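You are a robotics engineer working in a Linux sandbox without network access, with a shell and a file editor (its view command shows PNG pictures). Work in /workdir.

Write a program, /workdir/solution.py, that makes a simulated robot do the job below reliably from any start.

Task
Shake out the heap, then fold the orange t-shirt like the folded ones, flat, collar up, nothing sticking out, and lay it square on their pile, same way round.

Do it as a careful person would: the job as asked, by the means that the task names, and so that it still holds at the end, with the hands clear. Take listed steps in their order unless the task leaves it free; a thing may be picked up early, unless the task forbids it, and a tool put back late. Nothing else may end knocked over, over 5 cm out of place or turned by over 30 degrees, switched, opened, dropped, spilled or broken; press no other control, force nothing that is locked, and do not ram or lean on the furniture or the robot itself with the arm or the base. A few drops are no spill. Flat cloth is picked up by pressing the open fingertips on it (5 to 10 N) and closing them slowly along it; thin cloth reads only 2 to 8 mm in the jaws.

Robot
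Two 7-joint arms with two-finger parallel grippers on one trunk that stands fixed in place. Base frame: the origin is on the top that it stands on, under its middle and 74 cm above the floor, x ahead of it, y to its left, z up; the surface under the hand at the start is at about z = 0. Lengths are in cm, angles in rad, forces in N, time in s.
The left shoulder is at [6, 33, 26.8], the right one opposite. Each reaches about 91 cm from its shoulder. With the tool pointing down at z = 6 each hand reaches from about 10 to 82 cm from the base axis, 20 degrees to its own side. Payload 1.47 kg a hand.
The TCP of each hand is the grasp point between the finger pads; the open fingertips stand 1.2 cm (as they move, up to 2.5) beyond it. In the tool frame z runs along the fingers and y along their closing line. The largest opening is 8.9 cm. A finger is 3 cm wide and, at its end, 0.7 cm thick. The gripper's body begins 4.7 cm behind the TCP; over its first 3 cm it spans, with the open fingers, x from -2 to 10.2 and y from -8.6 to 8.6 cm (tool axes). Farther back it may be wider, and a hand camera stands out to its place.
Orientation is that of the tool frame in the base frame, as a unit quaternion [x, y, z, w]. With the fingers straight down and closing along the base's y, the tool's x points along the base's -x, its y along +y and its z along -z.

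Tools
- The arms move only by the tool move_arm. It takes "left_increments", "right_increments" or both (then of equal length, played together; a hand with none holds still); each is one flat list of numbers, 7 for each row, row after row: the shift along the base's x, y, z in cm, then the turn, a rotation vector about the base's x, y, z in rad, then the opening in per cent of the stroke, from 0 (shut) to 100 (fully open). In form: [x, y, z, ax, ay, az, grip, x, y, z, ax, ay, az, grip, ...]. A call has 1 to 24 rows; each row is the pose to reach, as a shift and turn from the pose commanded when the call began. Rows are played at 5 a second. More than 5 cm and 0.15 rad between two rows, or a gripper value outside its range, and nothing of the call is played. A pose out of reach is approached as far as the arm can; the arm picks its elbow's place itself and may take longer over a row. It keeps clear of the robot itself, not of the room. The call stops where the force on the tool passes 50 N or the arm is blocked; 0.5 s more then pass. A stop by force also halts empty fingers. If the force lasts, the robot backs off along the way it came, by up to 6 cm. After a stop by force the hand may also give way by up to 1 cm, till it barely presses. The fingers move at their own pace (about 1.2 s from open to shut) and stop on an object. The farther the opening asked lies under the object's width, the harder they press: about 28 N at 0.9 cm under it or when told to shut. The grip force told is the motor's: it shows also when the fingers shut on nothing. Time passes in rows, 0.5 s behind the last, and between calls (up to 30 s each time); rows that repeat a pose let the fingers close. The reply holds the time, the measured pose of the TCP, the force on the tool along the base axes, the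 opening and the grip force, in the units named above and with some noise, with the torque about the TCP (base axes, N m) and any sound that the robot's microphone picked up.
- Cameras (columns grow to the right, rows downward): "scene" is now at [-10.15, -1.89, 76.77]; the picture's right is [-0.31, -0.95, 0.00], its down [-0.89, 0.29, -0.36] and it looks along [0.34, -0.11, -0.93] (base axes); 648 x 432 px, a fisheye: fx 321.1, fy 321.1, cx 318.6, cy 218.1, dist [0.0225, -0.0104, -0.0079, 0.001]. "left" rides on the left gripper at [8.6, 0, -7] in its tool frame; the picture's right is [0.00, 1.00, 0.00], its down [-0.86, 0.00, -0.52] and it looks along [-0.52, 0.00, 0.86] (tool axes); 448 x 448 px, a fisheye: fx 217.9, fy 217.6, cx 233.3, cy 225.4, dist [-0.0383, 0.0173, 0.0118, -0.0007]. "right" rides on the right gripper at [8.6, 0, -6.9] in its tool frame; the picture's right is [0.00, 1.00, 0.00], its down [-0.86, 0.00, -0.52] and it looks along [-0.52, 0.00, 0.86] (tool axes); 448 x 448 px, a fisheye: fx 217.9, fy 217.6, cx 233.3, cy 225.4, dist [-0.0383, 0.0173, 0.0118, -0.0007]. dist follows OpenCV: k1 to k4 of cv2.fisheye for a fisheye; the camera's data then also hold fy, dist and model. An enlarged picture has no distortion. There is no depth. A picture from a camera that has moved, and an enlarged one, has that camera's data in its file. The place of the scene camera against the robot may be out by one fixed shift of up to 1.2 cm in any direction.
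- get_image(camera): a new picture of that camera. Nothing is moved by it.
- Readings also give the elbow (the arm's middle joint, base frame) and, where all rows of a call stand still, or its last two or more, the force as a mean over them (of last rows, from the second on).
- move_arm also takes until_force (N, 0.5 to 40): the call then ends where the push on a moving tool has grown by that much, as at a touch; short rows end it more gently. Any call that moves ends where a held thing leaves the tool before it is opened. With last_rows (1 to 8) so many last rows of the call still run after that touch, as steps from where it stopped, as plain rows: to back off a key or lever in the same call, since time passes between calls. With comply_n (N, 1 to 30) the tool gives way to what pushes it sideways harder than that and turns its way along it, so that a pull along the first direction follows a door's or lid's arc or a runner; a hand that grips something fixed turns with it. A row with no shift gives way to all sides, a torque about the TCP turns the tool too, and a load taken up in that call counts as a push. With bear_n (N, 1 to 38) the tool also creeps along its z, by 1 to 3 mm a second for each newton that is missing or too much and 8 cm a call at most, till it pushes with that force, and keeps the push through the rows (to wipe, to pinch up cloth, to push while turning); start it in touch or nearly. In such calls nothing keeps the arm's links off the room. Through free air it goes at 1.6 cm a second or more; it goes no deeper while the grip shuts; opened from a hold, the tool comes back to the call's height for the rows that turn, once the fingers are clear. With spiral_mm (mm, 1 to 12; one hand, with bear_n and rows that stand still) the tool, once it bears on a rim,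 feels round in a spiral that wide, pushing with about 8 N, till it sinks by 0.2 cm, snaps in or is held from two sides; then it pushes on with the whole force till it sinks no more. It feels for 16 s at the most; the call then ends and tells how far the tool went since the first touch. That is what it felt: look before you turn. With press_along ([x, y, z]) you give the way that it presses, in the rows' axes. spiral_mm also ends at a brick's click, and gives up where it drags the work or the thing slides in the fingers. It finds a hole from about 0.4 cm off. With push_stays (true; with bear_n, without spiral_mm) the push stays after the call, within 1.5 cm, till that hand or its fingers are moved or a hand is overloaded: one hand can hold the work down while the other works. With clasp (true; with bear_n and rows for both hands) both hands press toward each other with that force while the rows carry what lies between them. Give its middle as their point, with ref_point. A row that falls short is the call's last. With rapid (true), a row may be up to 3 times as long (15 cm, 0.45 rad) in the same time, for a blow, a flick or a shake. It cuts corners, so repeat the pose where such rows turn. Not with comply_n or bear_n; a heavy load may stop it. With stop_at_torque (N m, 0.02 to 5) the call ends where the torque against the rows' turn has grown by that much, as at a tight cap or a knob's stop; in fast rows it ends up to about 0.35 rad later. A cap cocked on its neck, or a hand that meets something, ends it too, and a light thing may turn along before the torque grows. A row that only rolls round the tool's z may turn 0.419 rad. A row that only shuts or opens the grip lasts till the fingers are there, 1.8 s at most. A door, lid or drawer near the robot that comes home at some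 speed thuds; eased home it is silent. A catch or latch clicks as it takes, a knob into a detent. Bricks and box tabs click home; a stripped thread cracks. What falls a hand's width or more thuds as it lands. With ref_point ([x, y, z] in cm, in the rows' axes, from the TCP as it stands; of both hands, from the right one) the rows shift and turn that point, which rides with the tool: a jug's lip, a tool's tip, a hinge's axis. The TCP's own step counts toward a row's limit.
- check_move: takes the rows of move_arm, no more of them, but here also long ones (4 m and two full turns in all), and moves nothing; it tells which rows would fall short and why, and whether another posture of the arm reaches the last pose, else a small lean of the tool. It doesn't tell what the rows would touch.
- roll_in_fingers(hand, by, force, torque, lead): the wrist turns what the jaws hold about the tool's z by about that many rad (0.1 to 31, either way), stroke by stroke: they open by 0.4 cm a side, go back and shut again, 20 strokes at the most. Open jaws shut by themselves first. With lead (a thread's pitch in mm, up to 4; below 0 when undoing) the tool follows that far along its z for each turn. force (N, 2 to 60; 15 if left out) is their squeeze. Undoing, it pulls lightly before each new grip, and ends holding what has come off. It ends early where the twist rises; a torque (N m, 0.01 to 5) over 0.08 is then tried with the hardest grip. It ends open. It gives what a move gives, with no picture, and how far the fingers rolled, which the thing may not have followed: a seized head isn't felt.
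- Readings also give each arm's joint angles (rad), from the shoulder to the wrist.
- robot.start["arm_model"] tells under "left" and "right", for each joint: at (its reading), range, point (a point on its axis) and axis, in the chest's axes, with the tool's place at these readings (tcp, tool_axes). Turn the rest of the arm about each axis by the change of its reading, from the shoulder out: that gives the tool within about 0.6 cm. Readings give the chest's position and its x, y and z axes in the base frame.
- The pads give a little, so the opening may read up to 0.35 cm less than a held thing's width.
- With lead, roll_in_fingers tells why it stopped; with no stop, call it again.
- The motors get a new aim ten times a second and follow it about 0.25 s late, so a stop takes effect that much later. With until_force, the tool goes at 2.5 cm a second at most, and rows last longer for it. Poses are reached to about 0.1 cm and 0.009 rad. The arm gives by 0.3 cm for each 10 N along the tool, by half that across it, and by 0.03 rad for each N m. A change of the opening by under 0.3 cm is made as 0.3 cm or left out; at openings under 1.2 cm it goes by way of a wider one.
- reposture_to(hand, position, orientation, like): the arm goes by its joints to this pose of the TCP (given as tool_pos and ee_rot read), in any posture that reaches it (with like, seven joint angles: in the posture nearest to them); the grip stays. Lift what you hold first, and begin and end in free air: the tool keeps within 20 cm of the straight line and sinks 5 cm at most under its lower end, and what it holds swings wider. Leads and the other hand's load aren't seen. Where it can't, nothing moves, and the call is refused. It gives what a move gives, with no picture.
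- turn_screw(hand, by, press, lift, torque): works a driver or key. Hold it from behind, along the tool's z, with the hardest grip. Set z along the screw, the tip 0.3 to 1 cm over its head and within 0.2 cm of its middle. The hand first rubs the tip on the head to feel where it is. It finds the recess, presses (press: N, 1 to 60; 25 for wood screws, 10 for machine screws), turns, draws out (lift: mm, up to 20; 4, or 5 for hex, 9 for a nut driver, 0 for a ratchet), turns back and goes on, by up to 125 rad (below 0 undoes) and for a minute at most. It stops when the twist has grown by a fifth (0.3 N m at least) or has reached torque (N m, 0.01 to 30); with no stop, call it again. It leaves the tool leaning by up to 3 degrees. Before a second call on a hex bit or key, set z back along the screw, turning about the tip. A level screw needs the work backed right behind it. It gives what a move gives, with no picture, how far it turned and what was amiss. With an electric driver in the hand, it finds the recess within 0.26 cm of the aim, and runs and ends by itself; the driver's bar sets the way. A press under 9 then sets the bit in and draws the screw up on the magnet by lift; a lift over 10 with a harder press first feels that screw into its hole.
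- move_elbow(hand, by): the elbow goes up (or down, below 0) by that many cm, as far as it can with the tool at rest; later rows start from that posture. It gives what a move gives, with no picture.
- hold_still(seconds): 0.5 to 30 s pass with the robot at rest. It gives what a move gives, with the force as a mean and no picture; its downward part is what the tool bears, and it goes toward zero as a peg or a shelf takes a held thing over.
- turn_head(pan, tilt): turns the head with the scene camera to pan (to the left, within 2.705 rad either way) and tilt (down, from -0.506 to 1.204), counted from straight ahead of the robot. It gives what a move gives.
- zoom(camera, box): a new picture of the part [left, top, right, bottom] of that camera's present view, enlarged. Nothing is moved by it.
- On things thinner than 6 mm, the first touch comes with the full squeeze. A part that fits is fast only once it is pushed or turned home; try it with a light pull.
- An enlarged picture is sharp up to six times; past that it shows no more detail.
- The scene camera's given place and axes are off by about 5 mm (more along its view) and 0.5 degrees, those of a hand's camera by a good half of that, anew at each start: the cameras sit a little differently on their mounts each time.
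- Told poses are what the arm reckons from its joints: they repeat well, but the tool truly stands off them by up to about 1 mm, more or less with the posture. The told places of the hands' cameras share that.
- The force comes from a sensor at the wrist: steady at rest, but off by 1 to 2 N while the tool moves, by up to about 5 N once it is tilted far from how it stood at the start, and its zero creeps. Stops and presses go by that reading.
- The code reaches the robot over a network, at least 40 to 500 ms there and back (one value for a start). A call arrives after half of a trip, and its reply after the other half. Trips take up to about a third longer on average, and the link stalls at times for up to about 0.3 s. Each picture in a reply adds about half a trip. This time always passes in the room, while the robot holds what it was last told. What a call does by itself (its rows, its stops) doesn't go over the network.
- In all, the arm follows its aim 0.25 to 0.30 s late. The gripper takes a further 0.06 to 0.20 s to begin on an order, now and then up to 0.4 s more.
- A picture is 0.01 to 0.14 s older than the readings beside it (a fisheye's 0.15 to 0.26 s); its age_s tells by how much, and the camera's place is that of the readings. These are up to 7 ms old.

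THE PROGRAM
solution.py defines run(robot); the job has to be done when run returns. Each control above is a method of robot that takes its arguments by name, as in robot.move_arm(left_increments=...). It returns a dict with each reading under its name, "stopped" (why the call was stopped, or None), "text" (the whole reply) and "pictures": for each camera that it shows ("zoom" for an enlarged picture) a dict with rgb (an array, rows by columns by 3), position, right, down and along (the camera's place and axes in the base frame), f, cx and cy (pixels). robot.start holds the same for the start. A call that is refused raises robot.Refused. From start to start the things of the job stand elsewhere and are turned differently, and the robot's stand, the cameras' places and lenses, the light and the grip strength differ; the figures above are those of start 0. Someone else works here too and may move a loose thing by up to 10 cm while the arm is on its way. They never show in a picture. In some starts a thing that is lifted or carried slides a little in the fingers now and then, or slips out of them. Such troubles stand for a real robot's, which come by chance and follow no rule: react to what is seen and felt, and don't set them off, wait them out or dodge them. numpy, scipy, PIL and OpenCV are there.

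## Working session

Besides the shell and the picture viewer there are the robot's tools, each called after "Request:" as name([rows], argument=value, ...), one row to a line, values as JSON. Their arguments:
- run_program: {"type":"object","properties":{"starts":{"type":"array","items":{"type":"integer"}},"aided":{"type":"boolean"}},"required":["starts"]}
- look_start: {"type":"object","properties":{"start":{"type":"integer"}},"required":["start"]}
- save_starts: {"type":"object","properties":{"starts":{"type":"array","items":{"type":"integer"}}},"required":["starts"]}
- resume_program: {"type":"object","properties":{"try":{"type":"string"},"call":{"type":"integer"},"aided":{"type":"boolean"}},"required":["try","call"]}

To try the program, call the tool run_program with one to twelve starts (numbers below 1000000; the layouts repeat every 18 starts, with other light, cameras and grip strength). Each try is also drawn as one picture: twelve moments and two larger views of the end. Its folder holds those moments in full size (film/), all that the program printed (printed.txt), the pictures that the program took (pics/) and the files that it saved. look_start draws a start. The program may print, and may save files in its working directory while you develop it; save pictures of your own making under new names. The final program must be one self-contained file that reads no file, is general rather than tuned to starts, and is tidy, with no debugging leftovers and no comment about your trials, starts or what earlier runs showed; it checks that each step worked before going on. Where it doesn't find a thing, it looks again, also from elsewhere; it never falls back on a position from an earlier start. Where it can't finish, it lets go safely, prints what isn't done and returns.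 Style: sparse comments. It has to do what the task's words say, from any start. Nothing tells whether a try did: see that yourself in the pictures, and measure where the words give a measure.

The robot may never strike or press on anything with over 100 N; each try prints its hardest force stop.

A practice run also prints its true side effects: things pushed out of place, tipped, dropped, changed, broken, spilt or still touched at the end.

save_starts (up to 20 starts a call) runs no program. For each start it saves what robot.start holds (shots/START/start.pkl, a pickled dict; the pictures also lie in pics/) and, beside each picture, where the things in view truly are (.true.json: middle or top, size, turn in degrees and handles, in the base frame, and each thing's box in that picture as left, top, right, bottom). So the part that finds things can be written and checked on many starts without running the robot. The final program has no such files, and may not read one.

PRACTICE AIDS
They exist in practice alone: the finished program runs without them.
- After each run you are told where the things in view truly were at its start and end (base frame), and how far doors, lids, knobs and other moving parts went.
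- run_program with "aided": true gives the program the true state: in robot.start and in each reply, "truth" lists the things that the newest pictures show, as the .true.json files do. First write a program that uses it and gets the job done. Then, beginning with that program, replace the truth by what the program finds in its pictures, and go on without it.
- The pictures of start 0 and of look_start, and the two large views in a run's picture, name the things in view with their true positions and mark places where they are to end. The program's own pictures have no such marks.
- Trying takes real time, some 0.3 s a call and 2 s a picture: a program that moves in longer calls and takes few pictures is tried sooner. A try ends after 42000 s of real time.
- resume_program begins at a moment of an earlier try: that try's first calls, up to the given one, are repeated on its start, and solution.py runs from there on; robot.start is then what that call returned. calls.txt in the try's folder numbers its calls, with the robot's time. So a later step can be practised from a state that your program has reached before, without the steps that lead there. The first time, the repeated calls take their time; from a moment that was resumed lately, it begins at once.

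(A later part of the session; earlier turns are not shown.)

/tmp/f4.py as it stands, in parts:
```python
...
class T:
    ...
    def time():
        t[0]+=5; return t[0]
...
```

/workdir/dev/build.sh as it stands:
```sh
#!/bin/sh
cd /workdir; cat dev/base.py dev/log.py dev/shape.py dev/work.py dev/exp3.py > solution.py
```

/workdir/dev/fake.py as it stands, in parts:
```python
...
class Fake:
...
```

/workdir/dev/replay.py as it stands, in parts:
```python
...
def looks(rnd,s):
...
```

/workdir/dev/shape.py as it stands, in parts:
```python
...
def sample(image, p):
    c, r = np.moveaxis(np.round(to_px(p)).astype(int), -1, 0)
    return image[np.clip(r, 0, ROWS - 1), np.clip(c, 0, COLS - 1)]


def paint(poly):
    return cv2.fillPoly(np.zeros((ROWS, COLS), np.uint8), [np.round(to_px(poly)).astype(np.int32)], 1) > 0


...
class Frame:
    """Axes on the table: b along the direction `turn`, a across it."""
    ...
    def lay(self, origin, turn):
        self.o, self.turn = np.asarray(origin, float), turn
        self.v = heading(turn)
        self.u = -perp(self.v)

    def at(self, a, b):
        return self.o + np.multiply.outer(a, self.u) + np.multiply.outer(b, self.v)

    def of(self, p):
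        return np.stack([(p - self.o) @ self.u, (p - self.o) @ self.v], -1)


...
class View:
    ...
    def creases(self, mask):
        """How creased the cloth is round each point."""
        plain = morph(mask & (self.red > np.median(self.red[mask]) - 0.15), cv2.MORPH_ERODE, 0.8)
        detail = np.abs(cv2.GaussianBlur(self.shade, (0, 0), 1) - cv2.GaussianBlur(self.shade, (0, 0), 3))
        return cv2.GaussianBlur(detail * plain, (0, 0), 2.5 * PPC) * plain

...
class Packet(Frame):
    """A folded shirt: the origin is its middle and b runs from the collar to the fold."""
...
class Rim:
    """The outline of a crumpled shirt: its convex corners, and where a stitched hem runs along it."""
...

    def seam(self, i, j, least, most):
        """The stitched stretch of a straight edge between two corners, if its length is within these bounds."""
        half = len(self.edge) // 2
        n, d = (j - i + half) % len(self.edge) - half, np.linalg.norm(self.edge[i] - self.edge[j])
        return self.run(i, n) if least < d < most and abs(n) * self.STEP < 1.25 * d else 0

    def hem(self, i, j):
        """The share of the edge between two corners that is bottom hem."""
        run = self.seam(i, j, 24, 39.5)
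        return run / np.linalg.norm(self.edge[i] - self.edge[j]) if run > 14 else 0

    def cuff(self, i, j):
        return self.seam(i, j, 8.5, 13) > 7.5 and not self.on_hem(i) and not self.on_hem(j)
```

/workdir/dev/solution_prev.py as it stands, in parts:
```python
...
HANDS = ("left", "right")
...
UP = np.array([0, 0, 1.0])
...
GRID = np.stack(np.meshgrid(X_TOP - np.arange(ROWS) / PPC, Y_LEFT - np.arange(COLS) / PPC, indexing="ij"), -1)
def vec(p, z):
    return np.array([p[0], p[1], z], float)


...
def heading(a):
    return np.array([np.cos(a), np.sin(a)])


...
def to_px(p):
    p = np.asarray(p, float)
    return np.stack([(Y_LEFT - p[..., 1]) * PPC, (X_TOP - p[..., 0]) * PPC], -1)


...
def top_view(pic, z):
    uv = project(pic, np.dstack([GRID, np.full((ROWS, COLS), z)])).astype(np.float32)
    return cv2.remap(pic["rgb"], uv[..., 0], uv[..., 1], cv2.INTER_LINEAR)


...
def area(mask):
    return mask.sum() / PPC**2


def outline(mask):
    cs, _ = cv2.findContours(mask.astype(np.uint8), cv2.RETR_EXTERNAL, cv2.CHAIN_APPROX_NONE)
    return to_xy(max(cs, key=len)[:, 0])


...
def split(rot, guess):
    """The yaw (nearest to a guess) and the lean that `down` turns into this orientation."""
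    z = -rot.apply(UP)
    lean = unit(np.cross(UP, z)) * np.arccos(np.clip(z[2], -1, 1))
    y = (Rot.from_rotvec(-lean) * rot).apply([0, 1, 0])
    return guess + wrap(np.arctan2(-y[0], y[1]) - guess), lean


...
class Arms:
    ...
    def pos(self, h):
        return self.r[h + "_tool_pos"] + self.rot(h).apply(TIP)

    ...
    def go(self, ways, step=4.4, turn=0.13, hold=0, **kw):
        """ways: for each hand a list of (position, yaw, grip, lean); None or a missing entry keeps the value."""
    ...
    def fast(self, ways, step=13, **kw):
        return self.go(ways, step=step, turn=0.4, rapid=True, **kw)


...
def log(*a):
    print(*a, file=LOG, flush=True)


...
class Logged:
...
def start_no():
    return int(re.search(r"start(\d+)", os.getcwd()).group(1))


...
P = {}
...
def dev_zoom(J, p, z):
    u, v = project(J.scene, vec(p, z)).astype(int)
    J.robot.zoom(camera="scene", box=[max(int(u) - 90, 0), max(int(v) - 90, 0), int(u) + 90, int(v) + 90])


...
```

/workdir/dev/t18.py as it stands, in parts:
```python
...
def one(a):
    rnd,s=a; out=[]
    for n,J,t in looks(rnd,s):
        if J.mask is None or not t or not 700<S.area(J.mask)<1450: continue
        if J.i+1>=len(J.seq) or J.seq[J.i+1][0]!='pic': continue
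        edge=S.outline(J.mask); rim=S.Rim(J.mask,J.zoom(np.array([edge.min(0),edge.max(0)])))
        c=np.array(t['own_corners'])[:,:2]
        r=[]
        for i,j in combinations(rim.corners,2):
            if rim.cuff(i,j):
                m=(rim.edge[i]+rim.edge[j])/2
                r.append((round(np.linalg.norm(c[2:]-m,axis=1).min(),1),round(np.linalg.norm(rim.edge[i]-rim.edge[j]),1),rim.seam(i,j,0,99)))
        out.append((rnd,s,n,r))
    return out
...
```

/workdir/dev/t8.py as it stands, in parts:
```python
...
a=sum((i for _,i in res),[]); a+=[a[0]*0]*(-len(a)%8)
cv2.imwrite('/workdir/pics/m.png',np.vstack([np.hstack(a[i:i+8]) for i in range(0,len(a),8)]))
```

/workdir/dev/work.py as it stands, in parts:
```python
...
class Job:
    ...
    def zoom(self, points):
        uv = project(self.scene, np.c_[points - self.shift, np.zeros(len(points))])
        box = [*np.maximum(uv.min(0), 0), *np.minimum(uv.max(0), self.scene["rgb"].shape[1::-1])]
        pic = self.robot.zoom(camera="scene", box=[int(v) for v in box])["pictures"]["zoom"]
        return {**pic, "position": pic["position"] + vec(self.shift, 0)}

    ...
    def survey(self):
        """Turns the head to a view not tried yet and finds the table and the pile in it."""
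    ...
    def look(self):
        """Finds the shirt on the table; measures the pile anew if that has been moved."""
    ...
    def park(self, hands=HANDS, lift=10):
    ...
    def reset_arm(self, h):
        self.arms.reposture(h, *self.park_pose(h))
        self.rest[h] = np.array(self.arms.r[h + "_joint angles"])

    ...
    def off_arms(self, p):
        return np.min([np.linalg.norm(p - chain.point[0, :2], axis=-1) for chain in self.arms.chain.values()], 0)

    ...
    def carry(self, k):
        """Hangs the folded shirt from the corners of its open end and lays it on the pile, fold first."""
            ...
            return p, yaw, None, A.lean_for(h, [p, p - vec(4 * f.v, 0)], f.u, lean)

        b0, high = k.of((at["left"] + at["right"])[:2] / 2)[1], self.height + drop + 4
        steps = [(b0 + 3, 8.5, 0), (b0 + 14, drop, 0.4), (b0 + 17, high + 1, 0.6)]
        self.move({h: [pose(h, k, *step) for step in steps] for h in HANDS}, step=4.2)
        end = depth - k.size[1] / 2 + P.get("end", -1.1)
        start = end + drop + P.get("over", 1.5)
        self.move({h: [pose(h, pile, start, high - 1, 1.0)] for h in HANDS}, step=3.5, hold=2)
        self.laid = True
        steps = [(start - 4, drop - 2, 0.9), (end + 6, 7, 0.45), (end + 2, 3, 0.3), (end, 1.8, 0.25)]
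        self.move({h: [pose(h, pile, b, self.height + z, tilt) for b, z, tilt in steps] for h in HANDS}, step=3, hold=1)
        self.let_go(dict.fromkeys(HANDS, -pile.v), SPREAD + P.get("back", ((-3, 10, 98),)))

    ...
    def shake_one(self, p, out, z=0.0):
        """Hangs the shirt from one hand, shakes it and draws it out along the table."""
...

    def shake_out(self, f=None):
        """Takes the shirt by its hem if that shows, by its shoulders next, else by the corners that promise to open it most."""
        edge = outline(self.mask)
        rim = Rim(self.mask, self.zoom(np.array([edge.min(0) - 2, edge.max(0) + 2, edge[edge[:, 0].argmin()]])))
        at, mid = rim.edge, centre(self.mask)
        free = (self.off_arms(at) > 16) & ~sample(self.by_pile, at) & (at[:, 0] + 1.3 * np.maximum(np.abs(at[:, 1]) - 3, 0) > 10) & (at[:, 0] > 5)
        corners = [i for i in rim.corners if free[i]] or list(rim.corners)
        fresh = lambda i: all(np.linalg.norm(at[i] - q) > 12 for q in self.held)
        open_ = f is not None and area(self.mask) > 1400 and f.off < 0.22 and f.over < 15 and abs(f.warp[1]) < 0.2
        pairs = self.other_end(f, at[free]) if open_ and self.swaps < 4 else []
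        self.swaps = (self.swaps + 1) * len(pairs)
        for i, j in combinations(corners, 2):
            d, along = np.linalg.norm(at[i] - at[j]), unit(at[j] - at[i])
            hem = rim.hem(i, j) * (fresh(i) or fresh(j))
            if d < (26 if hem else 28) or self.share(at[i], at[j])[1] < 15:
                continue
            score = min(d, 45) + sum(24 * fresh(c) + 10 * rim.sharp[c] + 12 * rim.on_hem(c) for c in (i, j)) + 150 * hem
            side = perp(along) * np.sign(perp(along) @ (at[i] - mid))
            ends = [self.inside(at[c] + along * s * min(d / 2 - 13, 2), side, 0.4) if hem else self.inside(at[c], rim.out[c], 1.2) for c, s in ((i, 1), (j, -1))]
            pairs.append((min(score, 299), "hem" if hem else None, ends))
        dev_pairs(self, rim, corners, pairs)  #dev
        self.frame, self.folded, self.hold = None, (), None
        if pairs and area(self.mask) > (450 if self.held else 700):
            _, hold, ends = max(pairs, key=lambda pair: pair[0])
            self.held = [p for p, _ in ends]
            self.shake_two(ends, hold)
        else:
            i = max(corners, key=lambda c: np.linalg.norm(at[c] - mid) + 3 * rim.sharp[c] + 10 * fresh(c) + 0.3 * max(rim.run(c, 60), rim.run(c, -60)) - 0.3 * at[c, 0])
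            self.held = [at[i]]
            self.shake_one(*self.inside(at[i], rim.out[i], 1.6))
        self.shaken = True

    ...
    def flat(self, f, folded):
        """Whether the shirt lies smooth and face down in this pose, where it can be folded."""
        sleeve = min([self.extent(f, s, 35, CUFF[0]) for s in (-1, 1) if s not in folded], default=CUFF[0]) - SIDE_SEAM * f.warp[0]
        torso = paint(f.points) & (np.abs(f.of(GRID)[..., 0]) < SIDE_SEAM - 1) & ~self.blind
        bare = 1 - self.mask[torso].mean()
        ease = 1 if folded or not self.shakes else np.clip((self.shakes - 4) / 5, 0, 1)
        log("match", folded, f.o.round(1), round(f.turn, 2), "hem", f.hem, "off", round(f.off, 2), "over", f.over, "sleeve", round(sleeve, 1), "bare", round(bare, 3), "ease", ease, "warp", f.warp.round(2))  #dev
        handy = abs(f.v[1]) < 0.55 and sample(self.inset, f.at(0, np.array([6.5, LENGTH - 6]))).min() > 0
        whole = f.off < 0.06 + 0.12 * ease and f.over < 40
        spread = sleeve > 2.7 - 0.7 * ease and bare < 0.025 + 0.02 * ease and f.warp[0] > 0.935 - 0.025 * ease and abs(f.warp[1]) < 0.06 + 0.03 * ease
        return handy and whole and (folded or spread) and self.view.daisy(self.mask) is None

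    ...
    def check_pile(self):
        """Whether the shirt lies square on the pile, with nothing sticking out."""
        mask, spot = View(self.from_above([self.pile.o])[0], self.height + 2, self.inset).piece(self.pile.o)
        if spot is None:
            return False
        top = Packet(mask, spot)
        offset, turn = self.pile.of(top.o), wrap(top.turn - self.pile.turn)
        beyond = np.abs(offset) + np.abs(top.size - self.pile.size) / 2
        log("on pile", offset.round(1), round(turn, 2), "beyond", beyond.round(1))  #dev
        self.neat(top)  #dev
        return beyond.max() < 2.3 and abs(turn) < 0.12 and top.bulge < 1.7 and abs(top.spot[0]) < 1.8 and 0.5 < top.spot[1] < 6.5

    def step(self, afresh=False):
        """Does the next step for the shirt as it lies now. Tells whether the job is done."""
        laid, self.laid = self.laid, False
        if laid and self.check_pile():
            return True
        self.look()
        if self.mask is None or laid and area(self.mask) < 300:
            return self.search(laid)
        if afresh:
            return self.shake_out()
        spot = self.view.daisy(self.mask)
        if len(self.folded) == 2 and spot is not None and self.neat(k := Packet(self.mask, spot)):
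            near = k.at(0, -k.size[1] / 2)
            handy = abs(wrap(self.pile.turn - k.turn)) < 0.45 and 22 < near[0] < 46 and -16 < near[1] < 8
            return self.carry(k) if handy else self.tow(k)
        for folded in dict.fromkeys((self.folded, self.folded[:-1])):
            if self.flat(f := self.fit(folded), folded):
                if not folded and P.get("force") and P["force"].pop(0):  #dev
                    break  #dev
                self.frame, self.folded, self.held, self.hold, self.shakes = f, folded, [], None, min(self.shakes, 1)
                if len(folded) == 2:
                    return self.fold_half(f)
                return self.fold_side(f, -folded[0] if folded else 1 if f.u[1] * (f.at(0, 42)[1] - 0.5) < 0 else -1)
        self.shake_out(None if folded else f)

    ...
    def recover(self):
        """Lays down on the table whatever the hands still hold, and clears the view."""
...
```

```bash
cd /workdir; python3 - <<'EOF'
p='dev/shape.py'; s=open(p).read()
a=s.index('    def seam(self, i, j, least, most):')
s=s[:a]+'''    def hem(self, i, j):
        """How much of the straight edge between two corners is bottom hem."""
        half = len(self.edge) // 2
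        n, d = (j - i + half) % len(self.edge) - half, np.linalg.norm(self.edge[i] - self.edge[j])
        run = self.run(i, n)
        return run / d if 24 < d < 39.5 and abs(n) * self.STEP < 1.25 * d and run > 14 else 0

    def off_hem(self, points):
        """Distances from the stitched edges that are longer than a cuff."""
        hems = self.edge[ndimage.grey_opening(self.stitched, int(14 / self.STEP), mode="wrap")]
        return np.linalg.norm(points[:, None] - hems, axis=-1).min(1, initial=99)
'''
open(p,'w').write(s)
p='dev/work.py'; s=open(p).read()
def rep(a,b):
    global s
    assert s.count(a)==1,(s.count(a),a)
    s=s.replace(a,b)
rep('''        self.swaps = (self.swaps + 1) * len(pairs)
''','''        self.swaps = (self.swaps + 1) * len(pairs)
        self.opened, self.tangled = self.opened + open_, (self.tangled + 1) * (not open_)
        twisted = self.tangled > 6 or self.hold == "hem" and not open_ and area(self.mask) < 1420
''')
rep('''        self.frame, self.folded, self.hold = None, (), None
        if pairs and area(self.mask) > (450 if self.held else 700):
''','''        self.frame, self.folded, self.hold = None, (), None
        if twisted:
            self.tangled = 0
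            self.shake_one(self.sleeve_on_top(rim), heading(0))
        elif pairs and area(self.mask) > (450 if self.held else 700):
''')
rep('''    def shake_out(self, f=None):
''','''    def sleeve_on_top(self, rim):
        """Where a sleeve is likeliest to lie on a twisted shirt: the most creased spot away from the hem."""
        spots = GRID[self.mask][::7]
        free = (self.off_arms(spots) > 20) & (spots[:, 0] > 15) & ~sample(self.by_pile, spots) & (sample(self.inset, spots) > 3.5)
        return spots[np.argmax(sample(self.view.creases(self.mask), spots) * free * np.clip(rim.off_hem(spots), 5, 25))]

    def shake_out(self, f=None):
''')
rep('''ease = 1 if folded or not self.shakes else np.clip((self.shakes - 4) / 5, 0, 1)''','''ease = 1 if folded or not self.shaken else np.clip((self.opened - 2) / 4, 0, 1)''')
rep('''self.frame, self.folded, self.held, self.hold, self.shakes = f, folded, [], None, min(self.shakes, 1)''','''self.frame, self.folded, self.held, self.hold, self.opened, self.tangled = f, folded, [], None, 0, 0''')
open(p,'w').write(s)
EOF
sh dev/build.sh
cat > dev/t17.py <<'EOF'
"""t17.py ROUND start.look,...: most creased spot"""
from replay import *
import multiprocessing as mp
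rnd=int(sys.argv[1]); want={}
for a in sys.argv[2].split(','): want.setdefault(int(a.split('.')[0]),[]).append(int(a.split('.')[1]))
def one(s):
    ims=[]
    for n,J,t in looks(rnd,s):
        if n not in want[s]: continue
        rgb=S.top_view(J.pic,0.4); v=J.view
        edge=S.outline(J.mask); rim=S.Rim(J.mask,J.zoom(np.array([edge.min(0),edge.max(0)])))
        p=J.sleeve_on_top(rim)
        im=rgb[...,::-1].copy(); px=lambda p:S.to_px(p).astype(int)
        cv2.circle(im,px(p),9,(255,0,255),2)
        for c in t['own_corners'][2:]: cv2.circle(im,px(c[:2]),3,(0,255,0),-1)
        for c in t['own_corners'][:2]: cv2.circle(im,px(c[:2]),3,(0,255,255),-1)
        cv2.circle(im,px(t['neck'][:2]),3,(255,0,0),-1)
        im=im[20:380,220:580]; cv2.putText(im,f'{s}.{n}',(4,14),0,0.5,(255,255,0),1); ims.append(im)
    return ims
a=sum(mp.Pool(6).map(one,list(want)),[]); a+=[a[0]*0]*(-len(a)%5)
cv2.imwrite('/workdir/pics/m.png',np.vstack([np.hstack(a[i:i+5]) for i in range(0,len(a),5)]))
EOF
cd dev; python3 t17.py 18 256.7,256.8,256.9,256.10,256.11,256.12,294.7,294.8,294.10,294.11,294.13,294.14,294.16,294.18,294.19
```

```text
(no output)
```

View /workdir/pics/m.png

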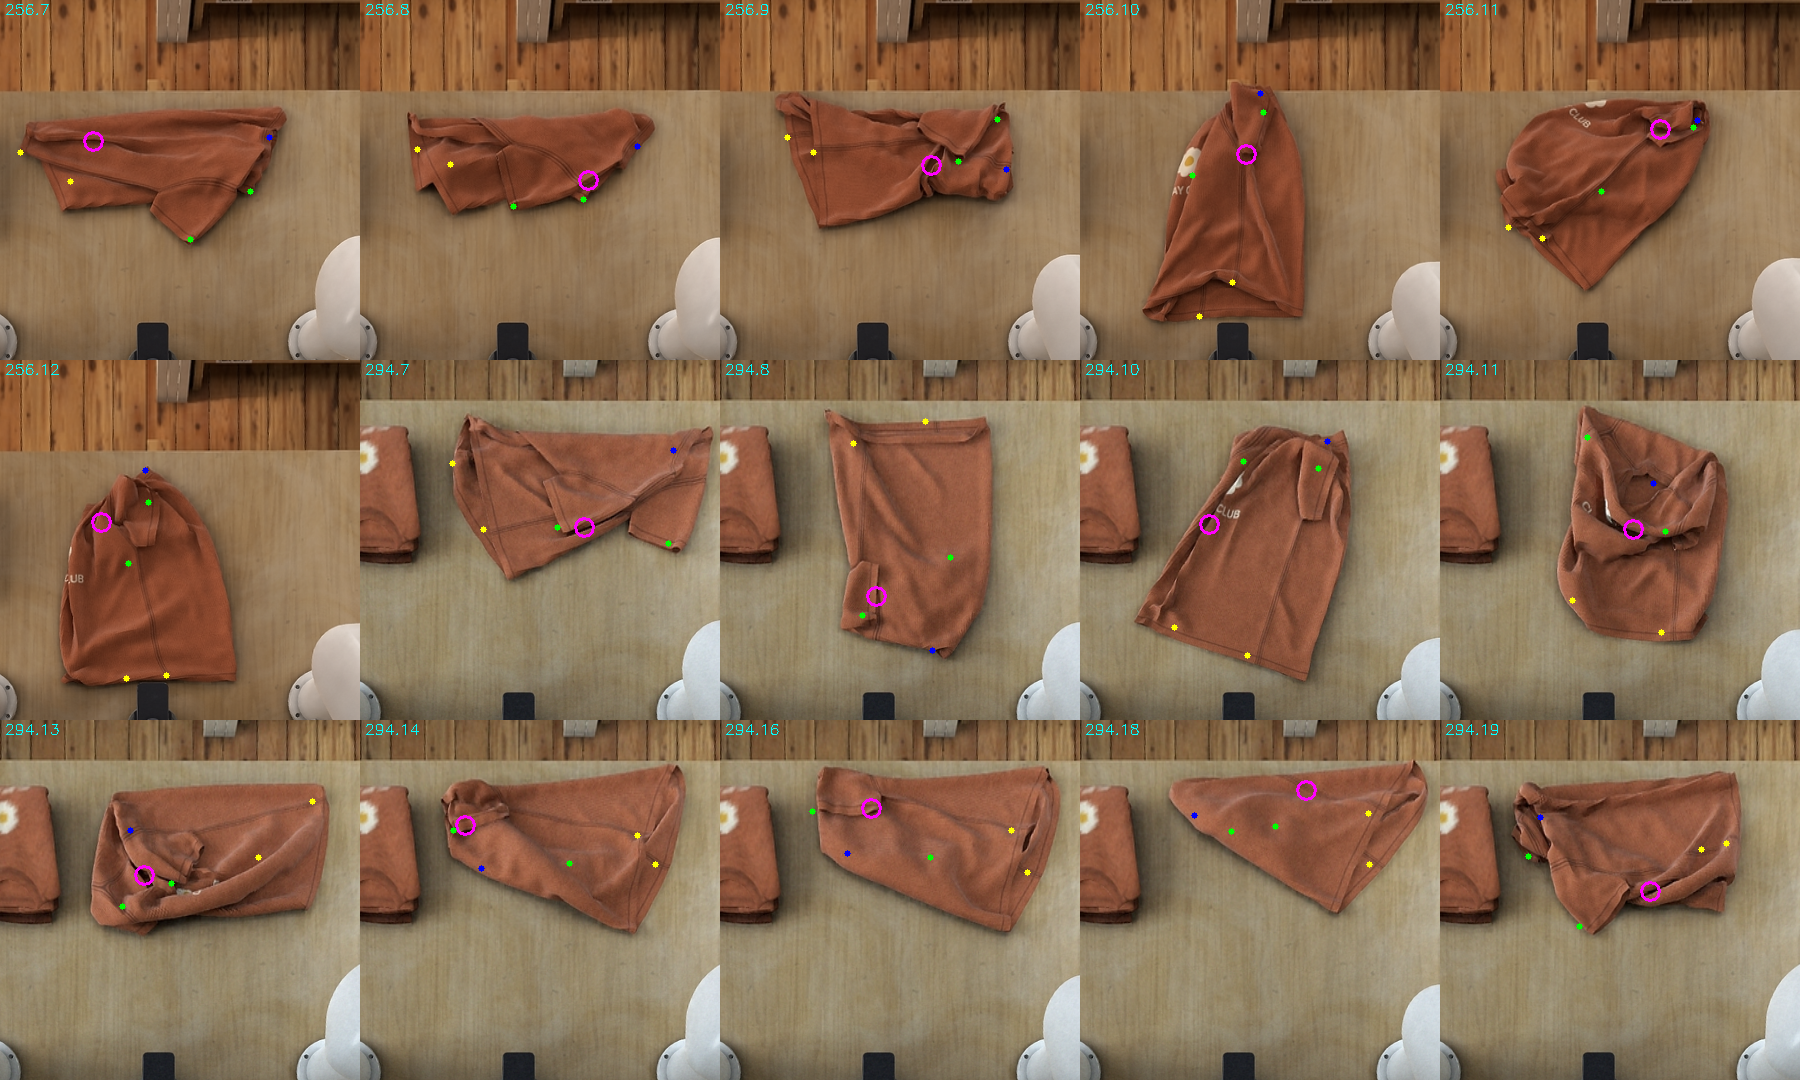

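```bash
cd /workdir; python3 - <<'EOF'
p='dev/work.py'; s=open(p).read()
def rep(a,b):
    global s
    assert s.count(a)==1,(s.count(a),a)
    s=s.replace(a,b)
rep('''        self.laid = True
''','''        self.laid = True
        self.dev_pose = pose  #dev
''')
rep('''(end + 2, 3, 0.3), (end, 1.8, 0.25)]''','''(end + 2, 3, P.get("tilt", (0.3, 0.25))[0]), (end, P.get("end_z", 1.8), P.get("tilt", (0.3, 0.25))[1])]''')
rep('''        log("on pile", offset''','''        self.dev_top = top  #dev
        log("on pile", offset''')
open(p,'w').write(s)
EOF
cat > dev/exp3.py <<'EOF'


S1 = dict(z=1.7, start=7.5, stop=-2)
S2 = dict(z=1.2, start=7.5, stop=-2)
B1 = dict(bear=3, start=2.5, stop=0.3)
B2 = dict(bear=2, start=4, stop=1.5)
VARIANTS = {
    1: dict(steps=3), 2: dict(steps=4),
    306: dict(crease=24.1, smooth=[S1, B1]),
    308: dict(crease=23.2, smooth=[S2, B1]),
    309: dict(crease=24.1, smooth=[B1, S1]),
    311: dict(crease=23.2, smooth=[B2, S1]),
    313: dict(crease=24.8, smooth=[S2, B2]),
    314: dict(crease=24.1, tilt=(0, -0.25), smooth=[S1, B1]),
    315: dict(crease=24.8, tilt=(0, -0.25), smooth=[B1, S2]),
    317: dict(crease=24.1, end_z=3.0, smooth=[S2, B1]),
    318: dict(crease=24.8, end_z=3.0, tilt=(0, -0.25), smooth=[S1, B2]),
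    319: dict(crease=24.1, end_z=1.2, smooth=[B2, S2]),
    320: dict(crease=23.2, tilt=(0, -0.25), smooth=[S1, B1]),
    321: dict(crease=24.8, smooth=[B1, S1]),
}


def smooth(J, start, stop, z=2.2, bear=0):
    A, edge = J.arms, J.pile.of(J.dev_top.at(0, -J.dev_top.size[1] / 2))[1]
    def pose(h, b, z):
        p, yaw, _, lean = J.dev_pose(h, J.pile, edge + b, J.height + z, 0.1)
        return p, yaw, 3, lean
    lifted = lambda h, b: (pose(h, b, z)[0] + UP * 8, *pose(h, b, z)[1:])
    A.fast({"right": [((38, -8, 24), *pose("right", start, z)[1:3]), lifted("right", start)], "left": [(None,), lifted("left", start)]}, hold=1)
    A.go({h: [pose(h, start, z)] for h in HANDS}, step=3)
    if bear:
        A.go({h: [(None,)] * 4 for h in HANDS}, bear_n=bear)
        A.go({h: [(A.pos(h) - vec(J.pile.v * (start - stop), 0),)] for h in HANDS}, step=0.8, bear_n=bear)
    else:
        A.go({h: [pose(h, stop, z)] for h in HANDS}, step=1.6)
    A.go({h: [(A.pos(h) + UP * 4,)] for h in HANDS})
    J.park()
    J.check_pile()
    log("end", J.robot.truth)


def run(robot):
    P.update(VARIANTS.get(start_no(), {}))
    log("P", P)
    J = Job(Logged(robot))
    t0, misses = time.time(), 0
    try:
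        for h in HANDS:
            J.reset_arm(h)
        J.survey()
        for n in range(P.get("steps", 40)):
            try:
                if misses:
                    J.recover()
                if misses >= 6:
                    break
                if time.time() - t0 > P.get("limit", 5400) and not J.laid:
                    J.look()
                    log("TIME")
                    break
                if J.step(afresh=misses >= 3):
                    log("DONE", n, round(time.time() - t0))
                    dev_zoom(J, J.pile.o, 4)
                    log("end", J.robot.truth)
                    for kw in P.get("smooth", ()):
                        log("smooth", kw)
                        smooth(J, **kw)
                    if not P.pop("again", 0):
                        return
                    J.frame, J.folded = None, ()
                    J.shake_one(J.pile.at(0, 4.4), J.pile.v, J.height + 1.5)
                misses = 0
            except (Retry, robot.Refused) as e:
                log("RETRY", e)
                misses += 1
        log("left", J.robot.truth)
    except Exception:
        import traceback
        log(traceback.format_exc())
EOF
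sh dev/build.sh; cat dev/fake2.py dev/fake3.py; python3 -c "print([s%18 for s in (306,308,309,311,313,314,315,317,318,319,320,321)])"
```

```text
"""Dry run of single ops with the stand-in robot: reach and row limits."""
import sys,re
src=open('/workdir/dev/fake.py').read().replace('S.run(Fake())','')
exec(src)
S.dev_look=lambda *a:None
J=S.Job(S.Logged(Fake()))
for h in S.HANDS: J.reset_arm(h)
J.survey(); J.look(); J.register=lambda pts:dict.fromkeys(pts,0)
def attempt(name,fn):
    S.log('==',name)
    try: fn()
    except S.Retry as e: S.log('RETRY',e); J.recover()
far=J.far=float(sys.argv[2])
for faces in (True,False):
    J.hanging=lambda x,top,below=0:(48,faces)
    for ends in ([(np.array([far-8,10.]),np.array([0,1.])),(np.array([far-40,8.]),np.array([0,1.]))],
                 [(np.array([12,14.]),np.array([-1,0.])),(np.array([12,-18.]),np.array([-1,0.]))],
                 [(np.array([far-2,12.]),np.array([1,0.])),(np.array([far-2,-20.]),np.array([1,0.]))]):
        attempt(f'hem {faces} {ends[0][0]}',lambda:J.shake_two(ends,'hem'))
    for cf in (True,False):
        J.frame=f=J.landing(cf,59.3,25); J.hold='hem'; J.mask=S.paint(f.at(*S.SHIRT.T))&(J.inset>0.5)
        (_,hold,ends),=J.other_end(S.outline(J.mask))
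        attempt(f'shoulders {faces} far={cf} {np.round([e[0] for e in ends],1).tolist()}',lambda:J.shake_two(ends,hold))
J.hanging=lambda x,top,below=0:(30,False)
attempt('nonhem',lambda:J.shake_two([(np.array([36,10.]),np.array([0,1.])),(np.array([40,-44.]),np.array([0.5,-.85]))],None))
attempt('one',lambda:J.shake_one(np.array([28,-18.]),np.array([-.7,.7])))
attempt('one pile',lambda:J.shake_one(J.pile.at(0,4),J.pile.v,5))
for f in (J.landing(True,59.3,25),J.landing(False,59.3,25),J.landing(False,56,25)):
  for cut in (99,18.3):
    f.hem=0; J.mask=S.paint(f.at(np.clip(S.SHIRT[:,0],-cut,cut),S.SHIRT[:,1])); J.folded=()
    for s_ in (1,-1): attempt(f'side {f.o} {f.turn:.2f} {s_} {cut}',lambda:J.fold_side(f,s_))
  attempt('half',lambda:J.fold_half(f))
  k=S.Packet(S.paint(f.at(np.array([-10.5,10.5,10.5,-10.5]),np.array([0,0,24,24]))),f.at(0,17))
  attempt('tow',lambda:J.tow(k))
k.lay((42,-6),-0.3); attempt('carry',lambda:J.carry(k))
k.spot[1]=9; attempt('carry deep',lambda:J.carry(k))
attempt('recover',J.recover)
"""Dry run of single ops with the stand-in robot: reach and row limits."""
import sys,re
src=open('/workdir/dev/fake.py').read().replace('S.run(Fake())','')
exec(src)
S.dev_look=lambda *a:None
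J=S.Job(S.Logged(Fake()))
for h in S.HANDS: J.reset_arm(h)
J.survey(); J.look(); J.register=lambda pts:dict.fromkeys(pts,0)
def attempt(name,fn):
    S.log('==',name)
    try: fn()
    except S.Retry as e: S.log('RETRY',e); J.recover()
far=J.far=float(sys.argv[2])

F=J.robot.robot; put=F.put
def p2(h,p,r,q):
    e=put(h,p,r,q); Q[h].append((*np.round(p,1),*np.round(F.s[h+'_joint angles'],2),round(e,1))); return e
F.put=p2; Q={h:[] for h in S.HANDS}
f=S.Frame((30,-6),0); k=S.Packet(S.paint(f.at(np.array([-10.5,10.5,10.5,-10.5]),np.array([0,0,24,24]))),f.at(0,17))
k.lay((42,-6),J.pile.turn); attempt('carry',lambda:J.carry(k))
np.set_printoptions(suppress=True,linewidth=200)
q=np.array(Q['left']); i=np.abs(q[:,8]).argmin(); print(K,J.pile.o.round(1),round(J.pile.turn,2),'min q6',q[i],'max err',q[:,-1].max(),np.array(Q['right'])[:,-1].max())
if len(sys.argv)>3: print(q[20:])
[0, 2, 3, 5, 7, 8, 9, 11, 12, 13, 14, 15]
```

```bash
cd /workdir; cat > dev/fake4.py <<'EOF'
import sys,re
src=open('/workdir/dev/fake.py').read().replace('S.run(Fake())','')
exec(src)
S.dev_look=lambda *a:None
S.P.update(S.VARIANTS.get(K,{}))
J=S.Job(S.Logged(Fake()))
for h in S.HANDS: J.reset_arm(h)
J.survey(); J.look(); J.register=lambda pts:dict.fromkeys(pts,0)
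J.frame=S.Frame((0,0),0); J.frame.hem=0
f=S.Frame((30,-6),0); k=S.Packet(S.paint(f.at(np.array([-10.5,10.5,10.5,-10.5]),np.array([0,0,24,24]))),f.at(0,17))
k.lay((42,-6),J.pile.turn); J.carry(k); J.check_pile()
for kw in S.P['smooth']: S.log('smooth'); S.smooth(J,**kw)
EOF
for s in 306 308 309 311 313 314 315 317 318 319 320 321; do (python3 dev/fake4.py $s 2>&1 | tail -3; echo $s $(grep -c REACH /tmp/dry_start$s/log.txt)) & done; wait; grep -h REACH /tmp/dry_start3[012]?/log.txt | cut -c1-260; sed -n '/smooth/,$p' /tmp/dry_start314/log.txt | cut -c1-170
```

```text
317 0
318 0
315 0
309 0
314 0
308 0
319 0
321 3
320 0
311 0
313 3
306 0
#17 move:move_arm t=17.6 (+3.0, real 1/15) | l [35.6, 45.1, 8.4] F[0, 0, 0] o0.3 g0 j3=0.0 | r [38.5, 28.6, 8.7] F[0, 0, 0] o0.3 g0 j3=0.0 REACH left row 11 err 28.8 q [-0.5  0.   0.   2.5 -2.9 -0.4  3. ] 
#18 let_go:move_arm t=20.6 (+3.0, real 1/16) | l [38.5, 45.6, 18.4] F[0, 0, 0] o8.7 g0 j3=0.0 | r [41.5, 29.2, 18.7] F[0, 0, 0] o8.7 g0 j3=0.0 REACH left row 11 err 33.8 q [-0.4 -0.1  0.   2.2 -3.  -0.7  3. ] 
#19 park:move_arm t=22.8 (+2.2, real 1/17) | l [29.0, 46.0, 30.5] F[0, 0, 0] o4.44 g0 j3=0.0 | r [29.0, -46.0, 30.5] F[0, 0, 0] o4.44 g0 j3=0.0 REACH left row 7 err 4.6 q [-0.5 -0.2  0.   2.  -3.  -1.3  2.6] 
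#17 move:move_arm t=17.4 (+3.0, real 1/16) | l [37.5, 44.3, 8.4] F[0, 0, 0] o0.3 g0 j3=0.0 | r [39.9, 27.8, 8.7] F[0, 0, 0] o0.3 g0 j3=0.0 REACH left row 11 err 29.8 q [-0.5  0.1  0.   2.4 -2.9 -0.4  3. ] 
#18 let_go:move_arm t=20.4 (+3.0, real 1/17) | l [40.5, 44.8, 18.4] F[0, 0, 0] o8.7 g0 j3=0.0 | r [42.9, 28.2, 18.7] F[0, 0, 0] o8.7 g0 j3=0.0 REACH left row 11 err 34.2 q [-0.4 -0.   0.   2.2 -3.  -0.7  3. ] 
#19 park:move_arm t=22.6 (+2.2, real 1/18) | l [29.0, 46.0, 30.5] F[0, 0, 0] o4.44 g0 j3=0.0 | r [29.0, -46.0, 30.5] F[0, 0, 0] o4.44 g0 j3=0.0 REACH left row 7 err 4.6 q [-0.5 -0.2  0.   2.  -3.  -1.3  2.6] 
smooth
#23 smooth:move_arm t=27.8 (+2.6, real 0/17) | l [38.4, 46.6, 16.3] F[0, 0, 0] o0.3 g0 j3=0.0 | r [38.5, 29.9, 16.6] F[0, 0, 0] o0.3 g0 j3=0.0  
#24 smooth:move_arm t=29.0 (+1.2, real 0/18) | l [38.4, 46.6, 8.3] F[0, 0, 0] o0.3 g0 j3=0.0 | r [38.5, 29.9, 8.6] F[0, 0, 0] o0.3 g0 j3=0.0  
#25 smooth:move_arm t=30.8 (+1.8, real 0/18) | l [28.9, 46.6, 8.3] F[0, 0, 0] o0.3 g0 j3=0.0 | r [29.0, 29.9, 8.6] F[0, 0, 0] o0.3 g0 j3=0.0  
#26 smooth:move_arm t=31.6 (+0.8, real 0/18) | l [28.9, 46.6, 12.3] F[0, 0, 0] o0.3 g0 j3=0.0 | r [29.0, 29.9, 12.6] F[0, 0, 0] o0.3 g0 j3=0.0  
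#27 park:move_arm t=33.8 (+2.2, real 0/18) | l [29.0, 46.0, 30.5] F[0, 0, 0] o4.44 g0 j3=0.0 | r [29.0, -46.0, 30.5] F[0, 0, 0] o4.44 g0 j3=0.0  
#28 from_above:move_arm t=35.0 (+1.2, real 0/18) | l [37.1, 38.6, 31.5] F[0, 0, 0] o4.44 g0 j3=0.0 | r [29.0, -46.0, 30.5] F[0, 0, 0] o4.44 g0 j3=0.0  
#29 hand_picture:get_image t=35.0 (+0.0, real 0/18) | l [37.1, 38.6, 31.5] F[0, 0, 0] o4.44 g0 j3=0.0 | r [29.0, -46.0, 30.5] F[0, 0, 0] o4.44 g0 j3=0.0  
#30 park:move_arm t=35.8 (+0.8, real 0/18) | l [29.0, 46.0, 30.5] F[0, 0, 0] o4.44 g0 j3=0.0 | r [29.0, -46.0, 30.5] F[0, 0, 0] o4.44 g0 j3=0.0  
on pile [0.  0.2] -0.0 beyond [0.8 1.2]
packet [42.3 38.6] -0.0 [19.6 22.2] bulge 0.0 dent 0.0 spot [-0.   5.6] D 16.7
end [{'name': 'orange t-shirt', 'centre': [32.5, -5.9, 0.2], 'corners': [[57.0, -26.1, 0.3], [59.8, 10.3, 0.2], [21.9, 22.4, 0.3], [17.8, -32.4, 0.3]], 'top_z': 0.7, 'own
smooth
#31 smooth:move_arm t=38.4 (+2.6, real 0/20) | l [33.4, 46.6, 16.8] F[0, 0, 0] o0.3 g0 j3=0.0 | r [33.5, 29.9, 17.1] F[0, 0, 0] o0.3 g0 j3=0.0  
#32 smooth:move_arm t=39.6 (+1.2, real 0/20) | l [33.4, 46.6, 8.8] F[0, 0, 0] o0.3 g0 j3=0.0 | r [33.5, 29.9, 9.1] F[0, 0, 0] o0.3 g0 j3=0.0  
#33 smooth:move_arm t=41.0 (+1.4, real 0/20) | l [33.4, 46.6, 8.8] F[0, 0, 0] o0.3 g0 j3=0.0 | r [33.5, 29.9, 9.1] F[0, 0, 0] o0.3 g0 j3=0.0  
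#34 smooth:move_arm t=42.2 (+1.2, real 0/20) | l [31.2, 46.6, 8.8] F[0, 0, 0] o0.3 g0 j3=0.0 | r [31.3, 29.9, 9.1] F[0, 0, 0] o0.3 g0 j3=0.0  
#35 smooth:move_arm t=43.0 (+0.8, real 0/20) | l [31.2, 46.6, 12.8] F[0, 0, 0] o0.3 g0 j3=0.0 | r [31.3, 29.9, 13.1] F[0, 0, 0] o0.3 g0 j3=0.0  
#36 park:move_arm t=45.2 (+2.2, real 0/20) | l [29.0, 46.0, 30.5] F[0, 0, 0] o4.44 g0 j3=0.0 | r [29.0, -46.0, 30.5] F[0, 0, 0] o4.44 g0 j3=0.0  
#37 from_above:move_arm t=46.4 (+1.2, real 0/20) | l [37.1, 38.6, 31.5] F[0, 0, 0] o4.44 g0 j3=0.0 | r [29.0, -46.0, 30.5] F[0, 0, 0] o4.44 g0 j3=0.0  
#38 hand_picture:get_image t=46.4 (+0.0, real 1/21) | l [37.1, 38.6, 31.5] F[0, 0, 0] o4.44 g0 j3=0.0 | r [29.0, -46.0, 30.5] F[0, 0, 0] o4.44 g0 j3=0.0  
#39 park:move_arm t=47.2 (+0.8, real 0/21) | l [29.0, 46.0, 30.5] F[0, 0, 0] o4.44 g0 j3=0.0 | r [29.0, -46.0, 30.5] F[0, 0, 0] o4.44 g0 j3=0.0  
on pile [0.  0.2] -0.0 beyond [0.8 1.2]
packet [42.3 38.6] -0.0 [19.6 22.2] bulge 0.0 dent 0.0 spot [-0.   5.6] D 16.7
end [{'name': 'orange t-shirt', 'centre': [32.5, -5.9, 0.2], 'corners': [[57.0, -26.1, 0.3], [59.8, 10.3, 0.2], [21.9, 22.4, 0.3], [17.8, -32.4, 0.3]], 'top_z': 0.7, 'own
```

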